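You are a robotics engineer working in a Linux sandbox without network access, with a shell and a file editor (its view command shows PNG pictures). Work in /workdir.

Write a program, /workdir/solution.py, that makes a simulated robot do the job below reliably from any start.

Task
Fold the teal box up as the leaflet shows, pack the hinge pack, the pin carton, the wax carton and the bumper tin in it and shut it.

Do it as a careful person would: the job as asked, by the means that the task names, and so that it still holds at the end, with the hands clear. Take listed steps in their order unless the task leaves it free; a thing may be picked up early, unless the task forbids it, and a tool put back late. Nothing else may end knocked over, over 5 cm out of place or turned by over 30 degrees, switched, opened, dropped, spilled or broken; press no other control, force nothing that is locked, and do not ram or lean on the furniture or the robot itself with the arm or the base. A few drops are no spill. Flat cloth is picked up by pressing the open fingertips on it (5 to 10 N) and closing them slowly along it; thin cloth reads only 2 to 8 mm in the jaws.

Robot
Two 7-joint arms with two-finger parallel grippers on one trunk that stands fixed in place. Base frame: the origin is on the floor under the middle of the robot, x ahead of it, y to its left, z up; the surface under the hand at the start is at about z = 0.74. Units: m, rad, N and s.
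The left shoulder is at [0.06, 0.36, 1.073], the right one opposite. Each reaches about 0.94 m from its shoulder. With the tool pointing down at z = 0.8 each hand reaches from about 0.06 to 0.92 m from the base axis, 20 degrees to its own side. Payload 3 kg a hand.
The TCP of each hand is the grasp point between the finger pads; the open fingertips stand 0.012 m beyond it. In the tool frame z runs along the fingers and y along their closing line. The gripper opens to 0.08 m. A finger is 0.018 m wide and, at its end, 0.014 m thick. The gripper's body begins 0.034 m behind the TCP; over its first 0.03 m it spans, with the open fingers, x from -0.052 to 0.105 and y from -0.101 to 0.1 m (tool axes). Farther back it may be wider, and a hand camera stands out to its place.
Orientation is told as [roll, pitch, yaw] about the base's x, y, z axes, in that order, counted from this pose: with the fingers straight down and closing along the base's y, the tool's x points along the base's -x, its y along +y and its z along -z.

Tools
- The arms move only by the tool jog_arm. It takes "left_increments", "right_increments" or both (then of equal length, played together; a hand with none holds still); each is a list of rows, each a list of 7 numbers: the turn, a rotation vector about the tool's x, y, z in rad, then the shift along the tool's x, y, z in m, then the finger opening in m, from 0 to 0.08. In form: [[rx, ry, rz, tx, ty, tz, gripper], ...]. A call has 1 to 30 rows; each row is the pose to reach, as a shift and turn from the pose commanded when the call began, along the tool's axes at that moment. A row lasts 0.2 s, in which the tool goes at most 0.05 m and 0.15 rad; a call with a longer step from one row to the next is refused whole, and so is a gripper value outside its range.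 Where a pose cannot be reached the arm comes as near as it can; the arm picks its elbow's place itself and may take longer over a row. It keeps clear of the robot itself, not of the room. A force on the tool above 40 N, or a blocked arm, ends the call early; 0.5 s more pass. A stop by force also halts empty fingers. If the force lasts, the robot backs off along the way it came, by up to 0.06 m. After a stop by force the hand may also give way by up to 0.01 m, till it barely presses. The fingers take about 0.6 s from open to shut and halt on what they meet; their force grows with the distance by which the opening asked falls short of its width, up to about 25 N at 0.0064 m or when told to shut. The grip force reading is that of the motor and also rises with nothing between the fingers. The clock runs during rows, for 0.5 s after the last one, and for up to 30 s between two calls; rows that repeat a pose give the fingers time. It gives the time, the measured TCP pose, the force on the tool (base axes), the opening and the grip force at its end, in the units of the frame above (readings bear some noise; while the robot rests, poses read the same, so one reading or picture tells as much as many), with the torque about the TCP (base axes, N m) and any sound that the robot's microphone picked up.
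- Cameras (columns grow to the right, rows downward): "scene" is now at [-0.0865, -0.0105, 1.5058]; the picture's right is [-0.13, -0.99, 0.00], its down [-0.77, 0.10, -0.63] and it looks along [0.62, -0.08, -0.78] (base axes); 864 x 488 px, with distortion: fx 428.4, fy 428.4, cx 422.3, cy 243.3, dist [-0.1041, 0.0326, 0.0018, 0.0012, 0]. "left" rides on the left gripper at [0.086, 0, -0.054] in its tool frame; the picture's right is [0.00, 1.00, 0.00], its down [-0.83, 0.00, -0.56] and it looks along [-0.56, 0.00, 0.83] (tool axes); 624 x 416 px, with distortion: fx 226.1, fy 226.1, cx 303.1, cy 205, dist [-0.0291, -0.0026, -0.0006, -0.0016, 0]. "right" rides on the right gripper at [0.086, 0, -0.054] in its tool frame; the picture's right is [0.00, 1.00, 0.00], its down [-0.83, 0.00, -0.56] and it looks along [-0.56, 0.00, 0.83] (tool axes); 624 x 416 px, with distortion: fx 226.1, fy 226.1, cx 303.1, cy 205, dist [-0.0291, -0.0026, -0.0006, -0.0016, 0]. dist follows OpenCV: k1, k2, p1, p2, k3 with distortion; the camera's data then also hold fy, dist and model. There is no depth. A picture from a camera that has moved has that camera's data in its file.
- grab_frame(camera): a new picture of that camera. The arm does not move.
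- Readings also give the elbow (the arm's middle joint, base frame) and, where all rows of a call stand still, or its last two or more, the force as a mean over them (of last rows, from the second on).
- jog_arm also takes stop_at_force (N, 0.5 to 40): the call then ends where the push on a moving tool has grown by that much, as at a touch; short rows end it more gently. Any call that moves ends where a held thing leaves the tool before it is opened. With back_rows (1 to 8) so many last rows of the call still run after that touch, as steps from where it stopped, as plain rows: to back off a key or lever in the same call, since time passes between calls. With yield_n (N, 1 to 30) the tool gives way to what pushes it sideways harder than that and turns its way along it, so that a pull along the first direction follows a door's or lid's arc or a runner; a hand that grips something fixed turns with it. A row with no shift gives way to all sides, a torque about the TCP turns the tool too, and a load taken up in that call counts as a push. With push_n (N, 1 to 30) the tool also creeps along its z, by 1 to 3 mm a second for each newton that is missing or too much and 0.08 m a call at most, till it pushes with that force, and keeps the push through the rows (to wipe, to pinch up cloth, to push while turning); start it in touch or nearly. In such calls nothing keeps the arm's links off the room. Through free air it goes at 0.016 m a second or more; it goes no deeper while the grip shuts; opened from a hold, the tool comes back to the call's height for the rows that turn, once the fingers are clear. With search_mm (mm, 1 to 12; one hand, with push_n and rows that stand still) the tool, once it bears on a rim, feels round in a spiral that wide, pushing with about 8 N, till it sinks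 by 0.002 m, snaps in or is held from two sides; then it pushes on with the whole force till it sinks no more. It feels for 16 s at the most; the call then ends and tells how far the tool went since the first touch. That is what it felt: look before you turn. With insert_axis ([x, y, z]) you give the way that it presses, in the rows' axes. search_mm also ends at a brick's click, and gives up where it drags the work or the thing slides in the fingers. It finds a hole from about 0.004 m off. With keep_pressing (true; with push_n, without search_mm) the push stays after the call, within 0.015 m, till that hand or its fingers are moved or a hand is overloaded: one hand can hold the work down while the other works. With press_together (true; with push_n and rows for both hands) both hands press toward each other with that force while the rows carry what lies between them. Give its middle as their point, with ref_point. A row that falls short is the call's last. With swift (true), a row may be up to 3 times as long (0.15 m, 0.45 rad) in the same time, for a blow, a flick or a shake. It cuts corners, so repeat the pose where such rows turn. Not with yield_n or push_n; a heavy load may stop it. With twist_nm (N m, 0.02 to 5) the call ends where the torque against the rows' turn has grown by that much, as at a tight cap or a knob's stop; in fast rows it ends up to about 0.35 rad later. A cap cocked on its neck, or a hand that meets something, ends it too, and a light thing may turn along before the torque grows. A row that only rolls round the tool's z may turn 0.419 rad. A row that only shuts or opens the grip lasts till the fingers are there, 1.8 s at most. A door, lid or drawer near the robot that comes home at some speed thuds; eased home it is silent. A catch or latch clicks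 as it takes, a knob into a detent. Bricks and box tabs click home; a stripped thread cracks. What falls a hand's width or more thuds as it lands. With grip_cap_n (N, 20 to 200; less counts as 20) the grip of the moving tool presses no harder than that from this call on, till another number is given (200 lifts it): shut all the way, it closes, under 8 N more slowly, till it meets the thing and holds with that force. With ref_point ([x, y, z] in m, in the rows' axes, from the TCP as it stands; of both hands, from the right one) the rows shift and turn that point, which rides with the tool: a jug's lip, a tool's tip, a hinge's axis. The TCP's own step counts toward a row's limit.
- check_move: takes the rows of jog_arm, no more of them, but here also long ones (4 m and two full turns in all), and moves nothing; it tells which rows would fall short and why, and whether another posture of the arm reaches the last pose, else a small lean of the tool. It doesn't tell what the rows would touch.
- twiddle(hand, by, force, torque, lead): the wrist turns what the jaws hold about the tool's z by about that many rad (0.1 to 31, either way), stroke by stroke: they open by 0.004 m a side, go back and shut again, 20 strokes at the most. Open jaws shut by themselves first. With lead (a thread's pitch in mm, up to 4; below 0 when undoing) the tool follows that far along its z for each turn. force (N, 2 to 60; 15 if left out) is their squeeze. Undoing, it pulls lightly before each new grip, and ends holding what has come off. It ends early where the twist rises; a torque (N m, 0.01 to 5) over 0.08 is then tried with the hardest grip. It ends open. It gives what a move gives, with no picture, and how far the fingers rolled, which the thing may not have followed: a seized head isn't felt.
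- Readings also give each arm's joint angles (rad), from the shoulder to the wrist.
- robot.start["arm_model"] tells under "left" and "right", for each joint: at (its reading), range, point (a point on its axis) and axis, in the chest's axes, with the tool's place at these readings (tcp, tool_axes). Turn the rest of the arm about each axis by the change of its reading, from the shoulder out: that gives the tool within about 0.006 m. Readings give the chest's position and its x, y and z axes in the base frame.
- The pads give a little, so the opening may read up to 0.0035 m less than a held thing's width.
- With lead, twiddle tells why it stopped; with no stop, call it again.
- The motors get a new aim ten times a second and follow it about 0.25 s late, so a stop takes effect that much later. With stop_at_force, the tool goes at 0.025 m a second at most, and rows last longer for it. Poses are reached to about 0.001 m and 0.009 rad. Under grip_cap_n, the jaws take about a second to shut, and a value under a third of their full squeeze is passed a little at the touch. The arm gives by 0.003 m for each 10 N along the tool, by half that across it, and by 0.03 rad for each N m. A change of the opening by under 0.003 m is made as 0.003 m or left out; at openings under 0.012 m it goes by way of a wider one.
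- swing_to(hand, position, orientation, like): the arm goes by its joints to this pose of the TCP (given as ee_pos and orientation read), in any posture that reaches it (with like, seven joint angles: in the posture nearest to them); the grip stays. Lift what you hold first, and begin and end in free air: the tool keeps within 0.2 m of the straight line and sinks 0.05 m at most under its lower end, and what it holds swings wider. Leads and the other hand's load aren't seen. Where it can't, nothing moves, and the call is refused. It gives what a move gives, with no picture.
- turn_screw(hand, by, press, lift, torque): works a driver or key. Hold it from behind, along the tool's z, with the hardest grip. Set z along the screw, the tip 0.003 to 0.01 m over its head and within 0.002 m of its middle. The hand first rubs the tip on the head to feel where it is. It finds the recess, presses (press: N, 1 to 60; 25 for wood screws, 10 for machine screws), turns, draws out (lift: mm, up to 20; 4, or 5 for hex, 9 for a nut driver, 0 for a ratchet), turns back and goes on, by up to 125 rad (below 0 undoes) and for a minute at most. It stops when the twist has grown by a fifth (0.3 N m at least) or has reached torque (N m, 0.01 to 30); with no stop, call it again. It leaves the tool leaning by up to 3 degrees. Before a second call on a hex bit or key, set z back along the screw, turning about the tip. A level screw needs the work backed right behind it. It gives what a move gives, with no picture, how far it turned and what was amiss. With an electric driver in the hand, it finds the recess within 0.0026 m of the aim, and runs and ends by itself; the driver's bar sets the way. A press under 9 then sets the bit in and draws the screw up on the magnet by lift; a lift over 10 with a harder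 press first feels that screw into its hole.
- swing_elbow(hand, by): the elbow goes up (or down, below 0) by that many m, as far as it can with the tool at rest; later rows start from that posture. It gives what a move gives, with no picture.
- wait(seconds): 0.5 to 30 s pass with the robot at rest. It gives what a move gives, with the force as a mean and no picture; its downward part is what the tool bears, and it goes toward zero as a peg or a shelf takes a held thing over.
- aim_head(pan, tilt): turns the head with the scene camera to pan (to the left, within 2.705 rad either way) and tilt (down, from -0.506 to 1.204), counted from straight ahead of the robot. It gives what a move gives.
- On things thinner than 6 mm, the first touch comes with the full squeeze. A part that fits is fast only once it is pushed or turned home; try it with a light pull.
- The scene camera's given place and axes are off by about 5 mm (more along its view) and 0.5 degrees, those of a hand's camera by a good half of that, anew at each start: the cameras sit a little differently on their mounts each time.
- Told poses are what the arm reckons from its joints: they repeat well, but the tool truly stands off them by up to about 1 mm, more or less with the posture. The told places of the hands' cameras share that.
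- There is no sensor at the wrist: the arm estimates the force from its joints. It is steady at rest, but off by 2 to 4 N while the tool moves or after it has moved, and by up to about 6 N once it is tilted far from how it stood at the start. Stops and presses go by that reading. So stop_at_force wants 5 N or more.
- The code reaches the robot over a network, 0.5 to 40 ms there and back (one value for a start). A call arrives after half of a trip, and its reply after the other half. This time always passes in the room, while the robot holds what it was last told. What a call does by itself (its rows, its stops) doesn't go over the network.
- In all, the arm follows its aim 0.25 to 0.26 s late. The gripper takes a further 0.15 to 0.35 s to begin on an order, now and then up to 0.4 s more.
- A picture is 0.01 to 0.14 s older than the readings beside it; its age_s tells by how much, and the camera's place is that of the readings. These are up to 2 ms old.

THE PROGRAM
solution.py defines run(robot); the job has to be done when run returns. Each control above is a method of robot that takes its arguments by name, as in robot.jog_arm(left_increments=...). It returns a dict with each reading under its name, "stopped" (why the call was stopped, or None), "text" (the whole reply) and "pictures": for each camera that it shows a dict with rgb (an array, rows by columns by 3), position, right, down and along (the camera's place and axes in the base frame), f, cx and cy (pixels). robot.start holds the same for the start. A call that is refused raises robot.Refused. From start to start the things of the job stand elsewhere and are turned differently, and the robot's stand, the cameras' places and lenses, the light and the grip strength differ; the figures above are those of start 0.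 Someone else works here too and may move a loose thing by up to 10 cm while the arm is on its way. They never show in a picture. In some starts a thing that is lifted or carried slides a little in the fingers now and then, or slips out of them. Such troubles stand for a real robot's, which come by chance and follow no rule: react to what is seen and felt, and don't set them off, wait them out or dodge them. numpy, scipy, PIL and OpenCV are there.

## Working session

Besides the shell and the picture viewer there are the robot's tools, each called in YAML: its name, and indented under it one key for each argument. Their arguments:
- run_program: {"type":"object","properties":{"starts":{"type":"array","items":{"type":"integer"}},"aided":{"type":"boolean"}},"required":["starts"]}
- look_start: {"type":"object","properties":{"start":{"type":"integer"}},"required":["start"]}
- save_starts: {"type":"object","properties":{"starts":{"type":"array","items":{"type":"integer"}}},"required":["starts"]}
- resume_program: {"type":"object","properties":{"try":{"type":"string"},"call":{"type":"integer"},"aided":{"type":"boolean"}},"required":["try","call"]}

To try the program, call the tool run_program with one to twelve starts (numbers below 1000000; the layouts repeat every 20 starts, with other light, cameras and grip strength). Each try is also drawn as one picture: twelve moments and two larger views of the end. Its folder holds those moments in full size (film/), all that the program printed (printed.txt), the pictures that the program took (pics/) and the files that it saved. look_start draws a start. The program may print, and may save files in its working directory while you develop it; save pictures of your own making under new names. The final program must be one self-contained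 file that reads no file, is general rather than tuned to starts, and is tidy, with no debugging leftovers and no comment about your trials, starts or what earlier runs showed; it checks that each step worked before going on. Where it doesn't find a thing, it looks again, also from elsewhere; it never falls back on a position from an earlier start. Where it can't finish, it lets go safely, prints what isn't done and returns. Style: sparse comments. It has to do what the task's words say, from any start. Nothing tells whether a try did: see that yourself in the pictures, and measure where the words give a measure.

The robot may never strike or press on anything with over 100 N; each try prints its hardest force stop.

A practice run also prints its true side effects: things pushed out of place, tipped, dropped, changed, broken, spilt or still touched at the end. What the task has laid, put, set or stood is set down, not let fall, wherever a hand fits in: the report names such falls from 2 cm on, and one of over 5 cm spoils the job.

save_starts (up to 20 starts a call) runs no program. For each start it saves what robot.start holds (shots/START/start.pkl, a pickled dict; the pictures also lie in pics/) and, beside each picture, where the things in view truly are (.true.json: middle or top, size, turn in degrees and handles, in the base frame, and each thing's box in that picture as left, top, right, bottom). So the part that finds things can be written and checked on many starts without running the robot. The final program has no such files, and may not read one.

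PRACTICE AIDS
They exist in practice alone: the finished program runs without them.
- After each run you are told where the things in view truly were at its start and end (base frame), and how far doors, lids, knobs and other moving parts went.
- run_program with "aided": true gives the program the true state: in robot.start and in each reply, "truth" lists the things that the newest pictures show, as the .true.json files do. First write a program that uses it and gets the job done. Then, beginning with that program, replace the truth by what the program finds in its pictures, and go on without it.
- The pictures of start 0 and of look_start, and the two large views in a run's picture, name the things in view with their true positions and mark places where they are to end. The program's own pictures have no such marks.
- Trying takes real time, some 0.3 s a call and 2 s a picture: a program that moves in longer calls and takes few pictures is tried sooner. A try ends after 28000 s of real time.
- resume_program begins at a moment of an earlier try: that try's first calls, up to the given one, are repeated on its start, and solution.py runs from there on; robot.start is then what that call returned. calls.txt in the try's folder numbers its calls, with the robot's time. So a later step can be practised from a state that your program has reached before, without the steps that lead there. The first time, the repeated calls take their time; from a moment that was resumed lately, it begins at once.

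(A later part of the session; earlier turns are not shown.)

```bash
cd /workdir; ls; ls runs | tail -5; wc -l dev/p/*.py dev/dbg.py; cat dev/lg.sh
```

```text
dev
pics
runs
shots
solution.py
start0
055_start19
056_start19
057_start19
058_start19
059_start19
  173 dev/p/a_geom.py
  397 dev/p/b_vis.py
  229 dev/p/c_arms.py
  757 dev/p/d_job.py
  122 dev/dbg.py
 1678 total
#!/bin/bash
# lg.sh RUN : compact log
for d in /workdir/runs/$1*; do echo "=== $d"; grep -vE "^#[0-9]+ t=.*\]  $|   see " $d/log.txt | sed -E 's/ q=\[[^]]*\]//g' | cut -c1-${2:-240}; done
```

```bash
cd /workdir; cat dev/p/a_geom.py dev/p/c_arms.py
```

```text
"""Fold the teal box, pack the four things in it and shut it.

Box frame: origin under the middle of the base panel, u across, v toward the lid, z up.
Lengths are in metres, angles in degrees.
"""
from contextlib import suppress
from dataclasses import dataclass
from functools import cache
from itertools import product

import cv2
import numpy as np
from scipy.spatial.transform import Rotation as Rot

D = np.pi / 180
TABLE = 0.74
HALF = 0.0015
UP = np.array([0.0, 0.0, 1.0])


class Retry(Exception):
    """A step went wrong, and another attempt may mend it."""


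class GiveUp(Exception):
    """The job can't be finished."""


def turn(axis, angle):
    return Rot.from_rotvec(np.asarray(axis, float) * angle * D).as_matrix()


def rx(angle):
    return turn((1, 0, 0), angle)


def ry(angle):
    return turn((0, 1, 0), angle)


def rz(angle):
    return turn((0, 0, 1), angle)


def sin(angle):
    return np.sin(angle * D)


def cos(angle):
    return np.cos(angle * D)


def wrap(angle):
    return (angle + 180) % 360 - 180


def vec(*values):
    return np.array(values, float)


def length(v):
    return float(np.linalg.norm(v))


# ---------------------------------------------------------------- the card

SIDE_U, BASE_V, EAR_V, WING_U = 0.0965, 0.0865, 0.0833, 0.0922
WALL, LID = 0.0491, 0.163
LID_V = BASE_V + WALL
FLAP_V = LID_V + LID


class Panel:
    """A convex piece of the flat blank, hinged on its parent."""

    def __init__(self, parent, hinge, outward, outline):
        self.parent = parent
        self.hinge = vec(*hinge, 0)
        self.axis = np.cross(vec(*outward, 0), UP)
        corners = np.array(outline, float)
        if cv2.contourArea(corners.astype(np.float32), True) < 0:
            corners = corners[::-1]
        self.corners = np.c_[corners, np.zeros(len(corners))]
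        edges = np.roll(self.corners, -1, 0) - self.corners
        spans = np.linalg.norm(edges, axis=1)
        self.normals = np.cross(edges / spans[:, None], UP)
        self.limits = (self.normals * self.corners).sum(1)
        counts = np.ceil(spans / 0.006).astype(int)
        self.points = np.vstack([c + np.outer((np.arange(n) + 0.5) / n, e)
                                 for c, e, n in zip(self.corners, edges, counts)])
        self.outward = np.repeat(self.normals, counts, 0)

    def holds(self, points, margin=0.0):
        return (points @ self.normals.T < self.limits + margin).all(1)


def blank():
    def band(v0, v1, w0, w1=None):
        w1 = w0 if w1 is None else w1
        return [(-w0, v0), (w0, v0), (w1, v1), (-w1, v1)]

    def across(parent, v0, v1, *widths):
        return Panel(parent, (0, v0), (0, np.sign(v0)), band(v0, v1, *widths))

    panels = {
        'base': Panel(None, (0, 0), (0, 0), band(-BASE_V, BASE_V, SIDE_U)),
        'front': across('base', -BASE_V, -LID_V, 0.098),
        'top': across('front', -LID_V, -0.1425, 0.0935),
        'inner': across('top', -0.1425, -0.1875, 0.0935, 0.091),
        'back': across('base', BASE_V, LID_V, 0.098),
        'lid': across('back', LID_V, FLAP_V, WING_U),
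        'flap': across('lid', FLAP_V, 0.339, 0.0875, 0.0755),
    }
    wing = [(0, 0.1425), (0.008, 0.1445), (0.016, 0.1495), (0.024, 0.1575), (0.033, 0.171),
            (0.041, 0.187), (0.041, 0.275), (0, 0.292)]
    for s in (-1, 1):
        panels['side', s] = Panel('base', (s * SIDE_U, 0), (s, 0),
                                  [(s * u, v) for u, v in ((SIDE_U, -EAR_V), (0.1455, -EAR_V),
                                                           (0.1455, EAR_V), (SIDE_U, EAR_V))])
        for e, end in ((-1, 0.1414), (1, 0.1392)):
            ear = [(0.0995, EAR_V), (0.0995, end), (0.1335, end), (0.1435, end - 0.018), (0.1435, EAR_V)]
            panels['ear', s, e] = Panel(('side', s), (0, e * EAR_V), (0, e), [(s * u, e * v) for u, v in ear])
        panels['wing', s] = Panel('lid', (s * WING_U, 0), (s, 0), [(s * (WING_U + d), v) for d, v in wing])
    inner = panels['inner']
    plain = (inner.points[:, 1] > -0.187) | (abs(abs(inner.points[:, 0]) - 0.054) > 0.02)
    inner.points, inner.outward = inner.points[plain], inner.outward[plain]
    for name, panel in panels.items():
        beyond = panel.points + 0.0005 * panel.outward
        joined = [p for key, p in panels.items() if key == panel.parent or p.parent == name]
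        panel.creased = np.any([p.holds(beyond) for p in joined], 0)
    return panels


PANELS = blank()
HINGES = [name for name in PANELS if name != 'base']


class Box:
    """Where the base panel is and how far each other panel is folded."""

    def __init__(self, origin, axes, fold=None):
        self.origin = np.array(origin, float)
        self.axes = axes
        self.fold = {name: 0.0 for name in HINGES} | (fold or {})

    @classmethod
    def lying(cls, x, y, yaw, fold=None):
        return cls((x, y, TABLE), rz(yaw), fold)

    @property
    def yaw(self):
        return np.arctan2(self.axes[1, 0], self.axes[0, 0]) / D

    def folded(self, fold):
        return Box(self.origin, self.axes, self.fold | fold)

    def world(self, p):
        return self.origin + np.asarray(p, float) @ self.axes.T

    def local(self, p):
        return (np.asarray(p, float) - self.origin) @ self.axes

    def frames(self):
        frames = {'base': (self.axes, self.world(HALF * UP))}
        for name in HINGES:
            panel = PANELS[name]
            R, t = frames[panel.parent]
            bent = R @ turn(panel.axis, self.fold[name])
            frames[name] = (bent, t + (R - bent) @ panel.hinge)
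        return frames

    def outlines(self):
        return [PANELS[name].corners @ R.T + t for name, (R, t) in self.frames().items()]


# ---------------------------------------------------------------- moving

HANDS = ('left', 'right')
DOWN = np.diag([-1.0, 1.0, -1.0])
TIP = 0.012
FINGER = 0.014
GRIP_Z = 0.008
SHOULDER_Z = 1.073
SHOULDER = {'left': vec(0.06, 0.36), 'right': vec(0.06, -0.36)}
PARK = {'left': vec(0.42, 0.3, 1.12), 'right': vec(0.42, -0.52, 1.08)}
STRAIGHT = np.eye(3)
LEVEL = rx(90)
# The fingers close along u, and the camera points away from the other hand.
ACROSS = {'left': rz(-90), 'right': rz(90)}


def pose_at(box, point, lean, grip=None, side=0.0):
    """Tool pose that puts the fingertips' middle, or the spot side along the closing line, on a point of the box."""
    R = box.axes @ lean @ DOWN
    return box.world(point) - R @ (0, side, TIP), R, grip


def fingers(opening):
    return [(None, None, opening)]


def azimuth(hand, place):
    dx, dy = place[:2] - SHOULDER[hand]
    return np.arctan2(dy, dx) / D


def reaches(hand, place, yaw=0, lean=0):
    way = rz(yaw) @ ry(lean) @ -UP
    flange = vec(*(place[:2] - SHOULDER[hand]), TABLE + GRIP_Z - SHOULDER_Z) - 0.219 * way
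    along = flange @ way
    return length(flange[:2]) > 0.28 and np.hypot(along, length(flange - along * way) - 0.088) < 0.703


def wrist_yaw(hand, place, yaw):
    """The yaw, unwrapped into the wrist's range at this place, or None."""
    middle = azimuth(hand, place) + (-45 if hand == 'left' else 45)
    return middle + wrap(yaw - middle) if abs(wrap(yaw - middle)) < 152 else None


@cache
def underside(opening, lean):
    """Points of the hand's underside, from the middle of the fingertips, at yaw 0."""
    def patch(x0, x1, y0, y1, height):
        xs, ys = (np.linspace(a, b, int((b - a) / 0.006) + 2) for a, b in ((x0, x1), (y0, y1)))
        return [(x, s * y, height) for x in xs for y in ys for s in (-1, 1)]

    outer = opening / 2 + FINGER
    points = (patch(-0.009, 0.009, opening / 2, outer, 0) + patch(-0.012, 0.012, outer, outer + 0.008, 0.02)
              + patch(-0.014, 0.014, outer, outer + 0.024, 0.03) + patch(-0.05, 0.05, 0, 0.101, 0.046)
              + patch(-0.11, -0.05, 0, 0.045, 0.046) + patch(-0.125, 0.07, 0, 0.065, 0.11))
    return np.array(points) @ ry(lean).T


def room(heights, points, place, height, yaw):
    """Least gap between these points of the hand and what stands below them."""
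    flat = points[:, :2] @ rz(yaw)[:2, :2].T + place[:2]
    return float((height + points[:, 2] - heights[cells(flat)]).min())


def hand_points(position, axes, opening):
    return position + (underside(round(opening, 2), 0) @ DOWN + (0, 0, TIP)) @ axes.T


def angle_between(a, b):
    return Rot.from_matrix(a.T @ b).magnitude()


def between(start, goal, count):
    """Even steps from one row of poses to another."""
    def pose(t, old, new):
        spin = Rot.from_matrix(old[1].T @ new[1]).as_rotvec()
        return old[0] + t * (new[0] - old[0]), old[1] @ Rot.from_rotvec(t * spin).as_matrix(), new[2]

    return [{hand: pose(t, start[hand], goal[hand]) for hand in goal}
            for t in np.linspace(0, 1, max(1, int(np.ceil(count - 1e-6))) + 1)[1:]]


@dataclass(order=True)
class Grasp:
    """A way to hold a thing from above. A lean raises the camera's side; clear ways cost under 3."""
    cost: float
    hand: str
    yaw: float
    lean: float
    opening: float

    def pose(self, place, height, yaw=None, grip=None):
        axes = rz(self.yaw if yaw is None else yaw) @ ry(self.lean) @ DOWN
        return vec(place[0], place[1], TABLE + height) - TIP * axes[:, 2], axes, grip


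def widen(heights, count):
    return cv2.dilate(heights, cv2.getStructuringElement(cv2.MORPH_ELLIPSE, (2 * count + 1,) * 2))


class Arms:
    """Moves the hands through absolute poses: (position, tool axes, opening), None for unchanged."""

    def __init__(self, robot):
        self.robot, self.reply = robot, robot.start
        self.aim = {hand: self.pose(hand) for hand in HANDS}
        self.grip = {hand: self.width(hand) for hand in HANDS}
        self.parked = set()
        self.laden = None
        self.clicks = 0
        self.table_corner = vec(0.2, -0.6)

    def pose(self, hand):
        turned = Rot.from_euler('xyz', self.reply[hand + '_orientation']).as_matrix()
        return vec(*self.reply[hand + '_ee_pos']), turned @ DOWN

    def width(self, hand):
        return float(self.reply[hand + '_grip_width'])

    def note(self, reply):
        self.reply = reply
        self.clicks += sum(line.count('click') for line in reply['text'].split('\n') if line.startswith('heard'))

    def wait(self, seconds):
        self.note(self.robot.wait(seconds=seconds))

    def rows(self, paths, step, hold):
        """Cut the paths into rows that sink slowly near the table and never go into it."""
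        rows = [{hand: (*self.aim[hand], self.grip[hand]) for hand in paths}]
        for i in range(max(map(len, paths.values()))):
            start = rows[-1]
            goal = {hand: [old if new is None else new for old, new in zip(start[hand], path[min(i, len(path) - 1)])]
                    for hand, path in paths.items()}
            count = max(max(length(goal[hand][0] - start[hand][0]) / step,
                            angle_between(start[hand][1], goal[hand][1]) / (0.13 if step > 0.008 else 0.06))
                        for hand in paths)
            for row in between(start, goal, count):
                sinking = [0]
                for hand in paths:
                    before, after = hand_points(*rows[-1][hand]), hand_points(*row[hand])
                    sunk = before[:, 2].min() - after[:, 2].min()
                    if after[:, 2].min() < TABLE + 0.05:
                        sinking.append(sunk / 0.01)
                    if sunk > 0 and (after[(after[:, :2] > self.table_corner).all(1), 2] < TABLE - 0.008).any():
                        raise Retry(f'the {hand} hand would meet the table')
                rows += between(rows[-1], row, max(sinking))
        return rows[1:] + rows[-1:] * hold

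    def move(self, paths, step=0.04, hold=0, **options):
        """Gives False if stop_at_force ended the move; raises Retry if anything else did."""
        rows = self.rows(paths, step, hold)
        self.parked -= set(paths)
        for _ in range(len(rows)):
            batch, rows = rows[:30], rows[30:]
            for hand in paths:
                p0, R0 = self.aim[hand]
                options[hand + '_increments'] = [
                    [*Rot.from_matrix(R0.T @ R).as_rotvec().tolist(), *((p - p0) @ R0).tolist(),
                     float(np.clip(grip, 0, 0.08))] for p, R, grip in (row[hand] for row in batch)]
            self.note(self.robot.jog_arm(**options))
            stopped = self.reply['stopped']
            miss = [max(length(row[h][0] - self.pose(h)[0]) + 0.1 * angle_between(row[h][1], self.pose(h)[1])
                        for h in paths) for row in batch]
            short = miss[-1] > (0.008 if 'out of reach' in self.reply['text'] else 0.02)
            reached = int(np.argmin(miss)) if stopped else len(batch) - 1
            for hand in paths:
                self.aim[hand] = self.pose(hand) if stopped or short else batch[-1][hand][:2]
                self.grip[hand] = batch[reached][hand][2]
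            if stopped and 'left the' in stopped and not self.laden:
                rest = batch[min(reached + 1, len(batch) - 1):] + rows
                rows = self.rows({hand: [row[hand] for row in rest] for hand in paths}, 0.04, 0)
            elif stopped and 'stop_at_force' in options and 'left the' not in stopped:
                return False
            elif stopped or short:
                raise Retry(stopped or 'a hand fell short of its pose')
            if not rows:
                break
        return True

    def clamp(self, hand, thickness, play, cap=200):
        self.move({hand: fingers(0)}, hold=3 if cap == 200 else 6, grip_cap_n=cap)
        self.check_grip(hand, thickness, play)

    def check_grip(self, hand, thickness, play):
        if abs(self.width(hand) - thickness) > play:
            raise Retry(f'the {hand} jaws read {self.width(hand):.4f} m instead of {thickness:.4f} m')

    def swing(self, hand, position, yaw, grip=None):
        """To an upright pose in free air, with the elbow up and the forearm untwisted."""
        side = -1 if hand == 'left' else 1
        heading = azimuth(hand, position)
        far = length(position[:2] - SHOULDER[hand])
        bend = [float(np.interp(far, (0.36, 0.55, 0.7), q)) for q in ((-0.45, 0.05, 0.55), (2.4, 1.95, 1.2), (1.2, 1.15, 1.4))]
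        like = [side * heading * D, bend[0], 0.0, bend[1], 0.0, bend[2], side * (heading - yaw) * D]
        self.note(self.robot.swing_to(hand=hand, position=position.tolist(), orientation=[0.0, 0.0, float(wrap(yaw) * D)],
                                      like=[float(q) for q in like]))
        self.parked.discard(hand)
        stopped = self.reply['stopped']
        self.aim[hand] = self.pose(hand) if stopped else (position, rz(yaw) @ DOWN)
        if stopped:
            raise Retry(stopped)
        if grip is not None and abs(grip - self.grip[hand]) > 0.001:
            self.move({hand: fingers(grip)}, hold=1)

    def rise(self, hand, z):
        position = self.aim[hand][0]
        if position[2] < z - 0.02:
            outward = position[:2] - SHOULDER[hand]
            first = vec(*position[:2], max(position[2], min(z, TABLE + 0.22)))
            self.move({hand: [(first, None, None),
                              (vec(*(SHOULDER[hand] + outward * min(1, 0.68 / length(outward))), z), None, None)]})

    def park(self, *hands):
        for hand in hands:
            if hand not in self.parked:
                self.rise(hand, PARK[hand][2])
                self.swing(hand, PARK[hand], 0, 0.08)
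                self.parked.add(hand)

    def hover(self, hand, pose, yaw):
        """To a pose in free air; from afar by way of an upright one above it."""
        position, axes = self.aim[hand]
        if length(pose[0][:2] - position[:2]) > 0.06 or angle_between(axes, pose[1]) > 1.7:
            outward = pose[0][:2] - SHOULDER[hand]
            self.rise(hand, 1.06)
            self.swing(hand, vec(*(SHOULDER[hand] + outward * min(1, 0.68 / length(outward))), 1.07), yaw)
        self.move({hand: [pose]})
```

```bash
cd /workdir; sed -n 1,420p dev/p/d_job.py
```

```text
# ---------------------------------------------------------------- the job

def both(name, angle, *more):
    return {(name, s, *more): angle for s in (-1, 1)}


def polar(angle):
    return vec(0, cos(angle), sin(angle))


TRAY = both('side', 89) | both('ear', 89.5, -1) | {'front': 89.5, 'top': 84, 'inner': 95.5}
OPEN = TRAY | both('ear', 86, 1) | both('wing', 88) | {'flap': 51, 'back': 36, 'lid': 0}
SWUNG = [dict(zip(('back', 'lid', 'flap'), angles)) for angles in
         ((45, 10, 55), (45, 30, 60), (50, 45, 60), (60, 55, 60), (75, 65, 65), (87, 70, 70), (88, 80, 88), (88, 92, 88))]
LID_PLAY = {'back': 8, 'lid': 3, 'flap': 4}
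CARD, DOUBLE_WALL = 0.003, 0.0094
GRIP_U = 0.03
LEANS = (0, 10, 20, 30)
STRIP = ('front', 'top', 'inner')
IN_VIEW = vec(0.47, -0.22, 1.02)
STAND_BY = (vec(0.45, 0.15, 1.21), ACROSS['left'] @ DOWN, 0.08)


class Job:
    def __init__(self, robot):
        self.robot = robot
        self.arms = Arms(robot)
        self.fixes = {camera: np.zeros(6) for camera in MOUNT_PLAY}
        self.box = self.bench = self.held = None
        self.places = {}
        self.packed, self.sighted = set(), set()
        self.calibrated = False

    def steps(self):
        return [('find the blank', self.survey, 4), ('fold the sides up', self.fold_sides, 5),
                ('fold the ears in', self.fold_ears, 4), ('roll the front wall in', self.roll_front, 4),
                ('fold the wings, the flap and the back wall', self.fold_lid, 4),
                ('pack the things', self.pack, 12), ('shut the lid', self.shut, 4)]

    def at(self, point, lean, grip=None, side=0.0):
        return pose_at(self.box, point, lean, grip, side)

    def left(self, *poses, **options):
        return self.arms.move({'left': poses}, **options)

    def right(self, *poses, **options):
        return self.arms.move({'right': poses}, **options)

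    def release(self, hand):
        """Open the hand and draw it back along its fingers."""
        if hand not in self.arms.parked:
            position, axes = self.arms.aim[hand]
            with suppress(Retry, self.robot.Refused):
                self.arms.move({hand: fingers(self.arms.width(hand) + 0.014)}, hold=3)
                self.arms.move({hand: [(position - 0.07 * axes[:, 2], None, None)]}, step=0.02)

    def let_go(self):
        """Set down what is still held, and take both hands away."""
        hand, self.arms.laden = self.arms.laden, None
        with suppress(Retry, self.robot.Refused):
            if hand and self.arms.width(hand) > 0.015:
                position = self.arms.aim[hand][0]
                self.arms.move({hand: [(vec(*position[:2], TABLE + TIP + GRIP_Z), None, None)]},
                               step=0.005, stop_at_force=6)
            if self.held and self.arms.width('right') > 0.001:
                self.release('left')
                with suppress(Retry, self.robot.Refused):
                    self.arms.park('left')
                self.set_down()
        self.held = None
        for hand in HANDS:
            self.release(hand)
        for hand in HANDS:
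            with suppress(Retry, self.robot.Refused):
                self.arms.park(hand)

    # ---- looking

    def look(self, camera):
        return View(camera, self.robot.grab_frame(camera=camera)['pictures'][camera], self.fixes[camera])

    def locate(self, cameras=('scene',), loose=None, folds=({},), views=None, least=0.45):
        """Measure the box on the table anew, trying each of the folds; the first camera is the scene camera."""
        views = views or [self.look(camera) for camera in cameras]
        guesses = [self.box.folded(fold) for fold in folds]
        box = max((fit_box(views, guess, loose) for guess in guesses), key=lambda b: b.found)
        if box.found < least + 0.15:
            rough = [search_box(views[0], guess.fold) or guess for guess in guesses]
            box = max(box, *(fit_box(views, guess, loose) for guess in rough), key=lambda b: b.found)
        if box.found < least:
            raise Retry('the box is not seen as it should be')
        moved = length(box.origin - self.box.origin)
        self.box = box
        return moved

    def spot_things(self, view):
        for thing in THINGS:
            if thing not in self.packed:
                place, score = thing.find(view, self.bench.holds)
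                known = self.places.get(thing)
                if score > 0.65 or score > 0.25 and (known is None or length(place[:2] - known[:2]) > 0.04):
                    self.places[thing] = place
                    if thing not in self.sighted:
                        self.sighted.add(thing)
                        self.bench.strike([thing.corners(place)])

    def search_things(self):
        self.arms.park(*HANDS)
        self.spot_things(self.look('scene'))
        for hand, across, yaw in (('right', 0.25, 180), ('left', 0.45, -180), ('right', 0.2, 0), ('left', 0.45, 0)):
            if all(thing in self.places for thing in THINGS):
                return
            self.arms.swing(hand, vec(0.6, self.bench.right + across, 1.07), yaw)
            self.spot_things(self.look(hand))
            self.arms.park(hand)
        lost = [thing.name for thing in THINGS if thing not in self.places]
        if lost:
            raise Retry('not found: ' + ', '.join(lost))

    def survey(self):
        self.arms.park(*HANDS)
        for pan in (-0.2, -0.55, 0.15):
            self.arms.note(self.robot.aim_head(pan=pan, tilt=0.9))
            view = self.look('scene')
            rough = search_box(view, {})
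            self.box = rough and fit_box([view], rough)
            if self.box and self.box.found > 0.55:
                break
        else:
            raise Retry('the blank is not seen')
        earlier = [View(camera, self.robot.start['pictures'][camera]) for camera in HANDS]
        self.box = fit_box([view] + earlier, self.box, fixes=self.fixes)
        self.bench = Bench(view, self.box)
        self.arms.table_corner = vec(self.bench.near, self.bench.right)
        for view in earlier + [view]:
            self.spot_things(view)

    def calibrate(self):
        """Learn how the cameras sit by viewing the flat blank with each hand at two yaws."""
        views = [self.look('scene')]
        for hand, shots in (('left', ((0, 0.12), (-90, 0.16))), ('right', ((90, -0.03), (0, 0.02)))):
            for yaw, v in shots:
                self.arms.hover(hand, self.at((0, v, 0.2), rz(yaw)), yaw)
                views.append(self.look(hand))
            self.arms.park(hand)
        fixes = dict(self.fixes)
        box = fit_box(views, self.box, fixes=fixes)
        if min(fit_box([view], box, shift=1e-5, reaches=(3,)).found for view in views) < 0.6:
            raise Retry('the views of the blank disagree')
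        self.box, self.fixes, self.calibrated = box, fixes, True

    # ---- carrying things

    def obstacles(self, box, but=None):
        heights = np.maximum(self.bench.heights, box_heights(box))
        for thing, place in self.places.items():
            if thing is not but:
                heights = np.maximum(heights, paint(blank_map(), thing.corners(place), thing.size[2] + CARD))
        return widen(heights, 1), widen(heights, 3)

    def grasps(self, thing, place, obstacles, hands=HANDS, leans=(0,)):
        """The ways to hold the thing at this place, best first."""
        ways = []
        yaws = range(0, 360, 15) if thing.round else (place[2], place[2] + 180)
        for hand, yaw, lean in product(hands, yaws, leans):
            yaw = wrist_yaw(hand, place, yaw)
            if yaw is not None and reaches(hand, place, yaw, lean):
                for spare in (0.022, 0.011):
                    opening = thing.size[1] + spare
                    tight, wide = (room(h, underside(opening, lean), place, GRIP_Z, yaw) for h in obstacles)
                    cost = (0 if wide > 0 else 1.5 if tight > 0 else 3 - 100 * tight) + 0.7 * (spare < 0.02)
                    cost += 0.2 * (hand == 'left') + lean / 100 + abs(yaw - (90 if hand == 'right' else -90)) / 1000
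                    ways.append(Grasp(cost, hand, yaw, lean, opening))
        return sorted(ways)

    def packing_grasps(self, thing, place, tray, obstacles):
        hands = [hand for hand in HANDS if reaches(hand, tray.world((*thing.slot, 0)))]
        return [way for way in self.grasps(thing, place, obstacles, hands) if way.cost < 3]

    def take(self, thing, way):
        place, hand = self.places[thing], way.hand
        for height in (0.2, 0.07):
            self.arms.hover(hand, way.pose(place, height, grip=way.opening), way.yaw)
            seen, score = thing.find(self.look(hand), lambda p: length(p[:2] - place[:2]) < 0.16)
            if score < 0.5:
                del self.places[thing]
                raise Retry(f'the {thing.name} is not where it was')
            turned = 0 if thing.round else wrap(2 * (seen[2] - way.yaw)) / 2
            moved = length(seen[:2] - place[:2])
            self.places[thing] = place = seen
            if moved > 0.02 or abs(turned) > 20:
                raise Retry(f'the {thing.name} lies otherwise than planned for')
            way.yaw += turned
        self.arms.move({hand: [way.pose(place, 0.07)]}, step=0.02)
        if not self.arms.move({hand: [way.pose(place, GRIP_Z)]}, step=0.005, stop_at_force=8):
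            raise Retry(f'a finger met something beside the {thing.name}')
        self.arms.clamp(hand, thing.size[1] - 0.001, 0.004, cap=20)
        self.arms.laden = hand

    def carry(self, thing, way, goal, goal_yaw):
        """Take the held thing to above the goal, as low as the things on the way allow."""
        start, end = vec(*self.places.pop(thing)[:2], way.yaw), vec(*goal[:2], goal_yaw)
        heights = self.obstacles(self.box)[1]
        load = thing.shape * (1, 1, 0) - GRIP_Z * UP
        points = np.vstack([underside(thing.size[1], way.lean), load, load * (0.5, 0.5, 1)])
        straight = np.linspace(start, end, 14)
        beside = vec(min(start[0], self.box.origin[0] + 0.23), *end[1:])
        bent = np.vstack([np.linspace(start, beside, 12), np.linspace(beside, end, 8)[1:]])
        height, route = next(((height, route) for height, route in product((0.045, 0.075, 0.1, 0.15), (straight, bent))
                              if all(reaches(way.hand, p, p[2], way.lean) for p in route[2:-2])
                              and all(room(heights, points, p, height, p[2]) > 0.01 for p in route)), (0.22, straight))
        self.arms.move({way.hand: [way.pose(start, 0.025)]}, step=0.01)
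        self.arms.move({way.hand: [way.pose(p, height, p[2]) for p in route]}, step=0.03)
        self.arms.check_grip(way.hand, thing.size[1] - 0.001, 0.004)
        way.yaw = goal_yaw
        return height

    def put(self, thing, way, goal, height, floor):
        hand = way.hand
        self.arms.move({hand: [way.pose(goal, height), way.pose(goal, GRIP_Z + 0.03)]}, step=0.02)
        self.arms.move({hand: [way.pose(goal, GRIP_Z + floor)]}, step=0.004, stop_at_force=6)
        self.arms.laden = None
        self.arms.move({hand: fingers(thing.size[1] + 0.006)}, hold=3)
        self.arms.move({hand: [way.pose(goal, 0.06)]}, step=0.02)
        self.arms.move({hand: [way.pose(goal, 0.2, grip=0.08)]})
        self.places[thing] = vec(*goal[:2], way.yaw)

    def put_aside(self, thing, busy, tray):
        """Move a thing to the nearest free spot from which it can be packed later."""
        place = self.places[thing]
        now, later = self.obstacles(self.box, thing), self.obstacles(tray, thing)
        others = blank_map()
        for other, there in self.places.items():
            if other is not thing:
                paint(others, other.corners(there), 1)
        ways = {(way.hand, way.lean): way for way in self.grasps(thing, place, now, leans=LEANS)[::-1]}
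        ways = sorted(ways.values())
        ways = [way for way in ways if way.cost < max(3, ways[0].cost + 0.5)]
        for (gap, limit), way in product(((8, 1), (3, 1), (1, 3)), ways):
            taken = grow(~self.bench.free | busy | grow(others, gap), thing.size[0] / 2 / CELL + 1)
            spots = [spot for spot in GRID[::3, ::3][~taken[::3, ::3]]
                     if any(reaches(hand, spot + (0.015, 0)) for hand in HANDS)]
            for spot, spot_yaw in product(sorted(spots, key=lambda p: length(p - place[:2])),
                                          (0,) if thing.round else (90, 0, way.yaw)):
                goal = vec(*spot, spot_yaw)
                yaws = [lay.yaw for lay in self.grasps(thing, goal, now, [way.hand], [way.lean]) if lay.cost < limit]
                if yaws and any(w.cost < limit for w in self.packing_grasps(thing, goal, tray, later)):
                    self.take(thing, way)
                    height = self.carry(thing, way, goal, min(yaws, key=lambda yaw: abs(yaw - way.yaw)))
                    self.put(thing, way, goal, height, 0)
                    return
        raise Retry(f'there is no way to put the {thing.name} aside')

    def easiest(self, things):
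        def cost(thing):
            ways = self.grasps(thing, self.places[thing], self.obstacles(self.box, thing), leans=LEANS)
            return ways[0].cost if ways else np.inf

        return min(things, key=cost)

    def clear_space(self):
        """Move the things off the blank, out of its way and out of the hands' working room."""
        for _ in range(10):
            self.search_things()
            goal, busy = self.bench.fold_place, blank_map()
            paint(busy, [goal.world((u, v, 0)) for u in (-0.16, 0.16) for v in (-0.2, 0.5)], 1)
            for t in np.linspace(0, 1.2, 13):
                origin = self.box.origin + t * (goal.origin - self.box.origin)
                for outline in Box(origin, rz(self.box.yaw * (1 - t)), self.box.fold).outlines():
                    paint(busy, outline, 1)
            busy = grow(busy, 3)
            in_way = [thing for thing, place in self.places.items()
                      if busy[paint(blank_map(), thing.corners(place), 1) > 0].any()]
            if not in_way:
                return
            try:
                self.put_aside(self.easiest(in_way), grow(busy, 2), self.bench.tray_place.folded(OPEN))
            except Retry as trouble:
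                print('Clearing the table:', trouble)
                self.let_go()
            self.arms.park(*HANDS)
            self.locate()
        raise Retry('things are still in the way')

    # ---- folding

    def slide_blank(self):
        """Draw the blank with the fingertips till it lies square, its front strip over the table's edge."""
        goal = self.bench.fold_place
        for _ in range(10):
            self.arms.park(*HANDS)
            self.locate(loose=both('side', 10) if any(self.box.fold.values()) else None)
            self.clear_space()
            box = self.box
            shift, spin = goal.origin - box.origin, wrap(goal.yaw - box.yaw)
            if abs(shift[0]) < 0.025 and -0.008 < shift[1] < 0.015 and abs(spin) < 5:
                return
            share = min(1.2, 50 / max(abs(spin), 1))
            path = [Box(box.origin + t * shift, rz(box.yaw + t * spin)) for t in np.linspace(0, share, 7)]
            firm = [v for v in np.arange(-0.06, 0.23, 0.02)
                    if all(self.bench.holds(b.world((u, v, 0)), 0.015) for b in path for u in (-0.05, 0.05))]
            if not firm:
                raise GiveUp('the blank lies too far over the edge to be drawn')
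            ends = sorted((firm[-1], firm[0]), key=lambda v: -box.world((0, v, 0))[1])
            spots = dict(zip(HANDS, ends)) if abs(spin) > 4 and firm[-1] - firm[0] > 0.19 else {'left': ends[0]}
            square = rz(np.clip(box.yaw, -45, 45) - box.yaw)

            def poses(boxes, z):
                return {hand: [pose_at(b, (0, v, z), square @ ACROSS[hand], 0.08) for b in boxes] for hand, v in spots.items()}

            for hand, (pose,) in poses([box], 0.2).items():
                self.arms.hover(hand, pose, -90 if hand == 'left' else 90)
            self.arms.move(poses([box], 0.012))
            self.arms.move(poses([box], HALF), step=0.003)
            self.arms.move(poses(path, HALF), step=0.008)
            self.arms.move(poses(path[-1:], 0.03), step=0.015)
            self.box = path[5].folded(box.fold)
        raise Retry('the blank does not follow the fingers')

    def hold_at(self, box, lift=0.0):
        """Pose of the right hand that puts the card it holds at box."""
        tip, lean = self.held
        return pose_at(box, tip + lift * UP, lean)

    def set_down(self):
        tip, lean = self.held
        flat = self.box.fold['front'] < 45
        self.box = (self.bench.fold_place if flat else self.bench.tray_place).folded(self.box.fold)
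        self.right(self.hold_at(self.box, 0.2), self.hold_at(self.box, 0.025), step=0.02)
        self.right(self.at(tip, lean @ rx(-11) if flat else lean), step=0.005)

    def check_hold(self):
        """Hold the card level, see whether it has slid in the right hand, and allow for that."""
        box = Box(IN_VIEW, STRAIGHT, self.box.fold)
        self.left(STAND_BY)
        self.right(self.hold_at(box), step=0.03)
        loose = {'back': 3, 'lid': 3} | {name: 8 for name in HINGES if 30 < box.fold[name] < 80}
        if box.fold['front'] < 45:
            guess = Box(IN_VIEW - (0, 0.007, 0.039), rx(-20), box.fold | dict.fromkeys(STRIP, -10))
            loose |= dict.fromkeys(STRIP, 3)
            self.arms.check_grip('right', CARD, 0.0017)
        else:
            guess = Box(IN_VIEW, rx(-1), box.fold)
            self.arms.check_grip('right', DOUBLE_WALL, 0.002)
        seen = fit_box([self.look('scene'), self.look('left')], guess, loose, aloft=True)
        if seen.found < 0.35:
            raise Retry('the card is not seen in the hand')
        slid = (seen.origin - guess.origin) * (1, 1, 0)
        if length(slid) > 0.004 or abs(seen.yaw) > 1.5:
            tip, lean = self.held
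            self.held = (rz(-seen.yaw) @ (tip - slid), rz(-seen.yaw) @ lean)
        self.box.fold |= {name: seen.fold[name] for name in loose if box.fold[name] > 30}

    def fold_aloft(self, name, v, place, tilts, top, sag, hold):
        """The right hand holds the card in the air and tilts it; the left hand folds one panel to top degrees.

        The spot v of the crease stays at the origin of place.
        """
        panel = PANELS[name]
        outward = np.cross(UP, panel.axis)
        hinge = panel.hinge + (0, v, 0)
        grip = ACROSS['left'] if outward[0] else STRAIGHT

        def tilted(tilt):
            axes = place.axes @ turn(panel.axis, tilt)
            return self.hold_at(Box(place.origin - axes @ (hinge - sag * UP), axes))

        def pinch(angle, opening=None, depth=0.021):
            return pose_at(place, depth * turn(panel.axis, angle) @ outward, turn(panel.axis, angle - 90) @ grip, opening)

        self.check_hold()
        start = self.box.fold[name]
        tilt = max(tilts[1], tilts[0] - start)
        self.right(tilted(tilt), step=0.03)
        self.left(pinch(90, 0.08, 0.12), pinch(45 + (tilt + start) / 2, depth=0.11), pinch(tilt + start, depth=0.09))
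        self.left(pinch(tilt + start), step=0.02)
        self.arms.clamp('left', CARD, 0.0017)
        both_ways = np.linspace((tilt, start), (tilts[1], top), 13)[1:]
        self.arms.move({'left': [pinch(a + b) for a, b in both_ways], 'right': [tilted(a) for a, _ in both_ways]})
        self.arms.wait(hold)
        rest = tilts[1] + 0.59 * top
        self.left(*map(pinch, np.linspace(tilts[1] + top, rest, 6)), pinch(rest, 0.06), hold=3)
        self.left(pinch(rest, depth=0.09), pinch(90, depth=0.12))
        self.box.fold[name] = 0.5 * top

    def fold_sides(self):
        self.slide_blank()
        if not self.calibrated:
            self.calibrate()
        tip, away = vec(0, -0.15, HALF), vec(0, -0.08, 0)
        self.arms.hover('right', self.at(tip + away + 0.2 * UP, rx(45), 0.05), 0)
        self.right(self.at(tip + away + 0.1 * UP, LEVEL), self.at(tip + away, LEVEL))
        if self.locate(('scene', 'right')) > 0.01:
            raise Retry('the blank has moved')
        self.right(self.at(tip + away, LEVEL), self.at(tip, LEVEL), step=0.02)
        self.arms.clamp('right', CARD, 0.0017)
        self.held = (tip, rx(11) @ LEVEL)
        self.right(self.hold_at(self.box, 0.03), self.hold_at(self.box, 0.2), step=0.02)
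        self.arms.hover('left', STAND_BY, -90)
        for s, place in ((-1, Box((0.42, -0.15, 1.04), STRAIGHT)), (1, Box((0.48, -0.13, 1.04), rz(20)))):
            if self.box.fold['side', s] < 50:
                self.fold_aloft(('side', s), 0.04, place, (55, 10), 120, 0.012, 8)
        self.check_hold()
        self.set_down()
        self.right(*fingers(0.05), hold=3)
        tip, self.held = self.held[0], None
        self.right(self.at(tip + away, LEVEL), self.at(tip + away + 0.15 * UP, LEVEL),
                   self.at((0, -0.15, 0.28), rx(30)))
        self.arms.park('left')
        self.overlook(both('side', 12))
        if min(self.box.fold['side', s] for s in (-1, 1)) < 45:
            raise Retry('a side has not stayed up')

    def overlook(self, loose, folds=({},), spot=(0, -0.02, 0.2)):
        """Measure the box with the scene camera and from above."""
        self.arms.hover('right', self.at(spot, ACROSS['right'], 0.08), 90)
        self.locate(('scene', 'right'), loose, folds)
```

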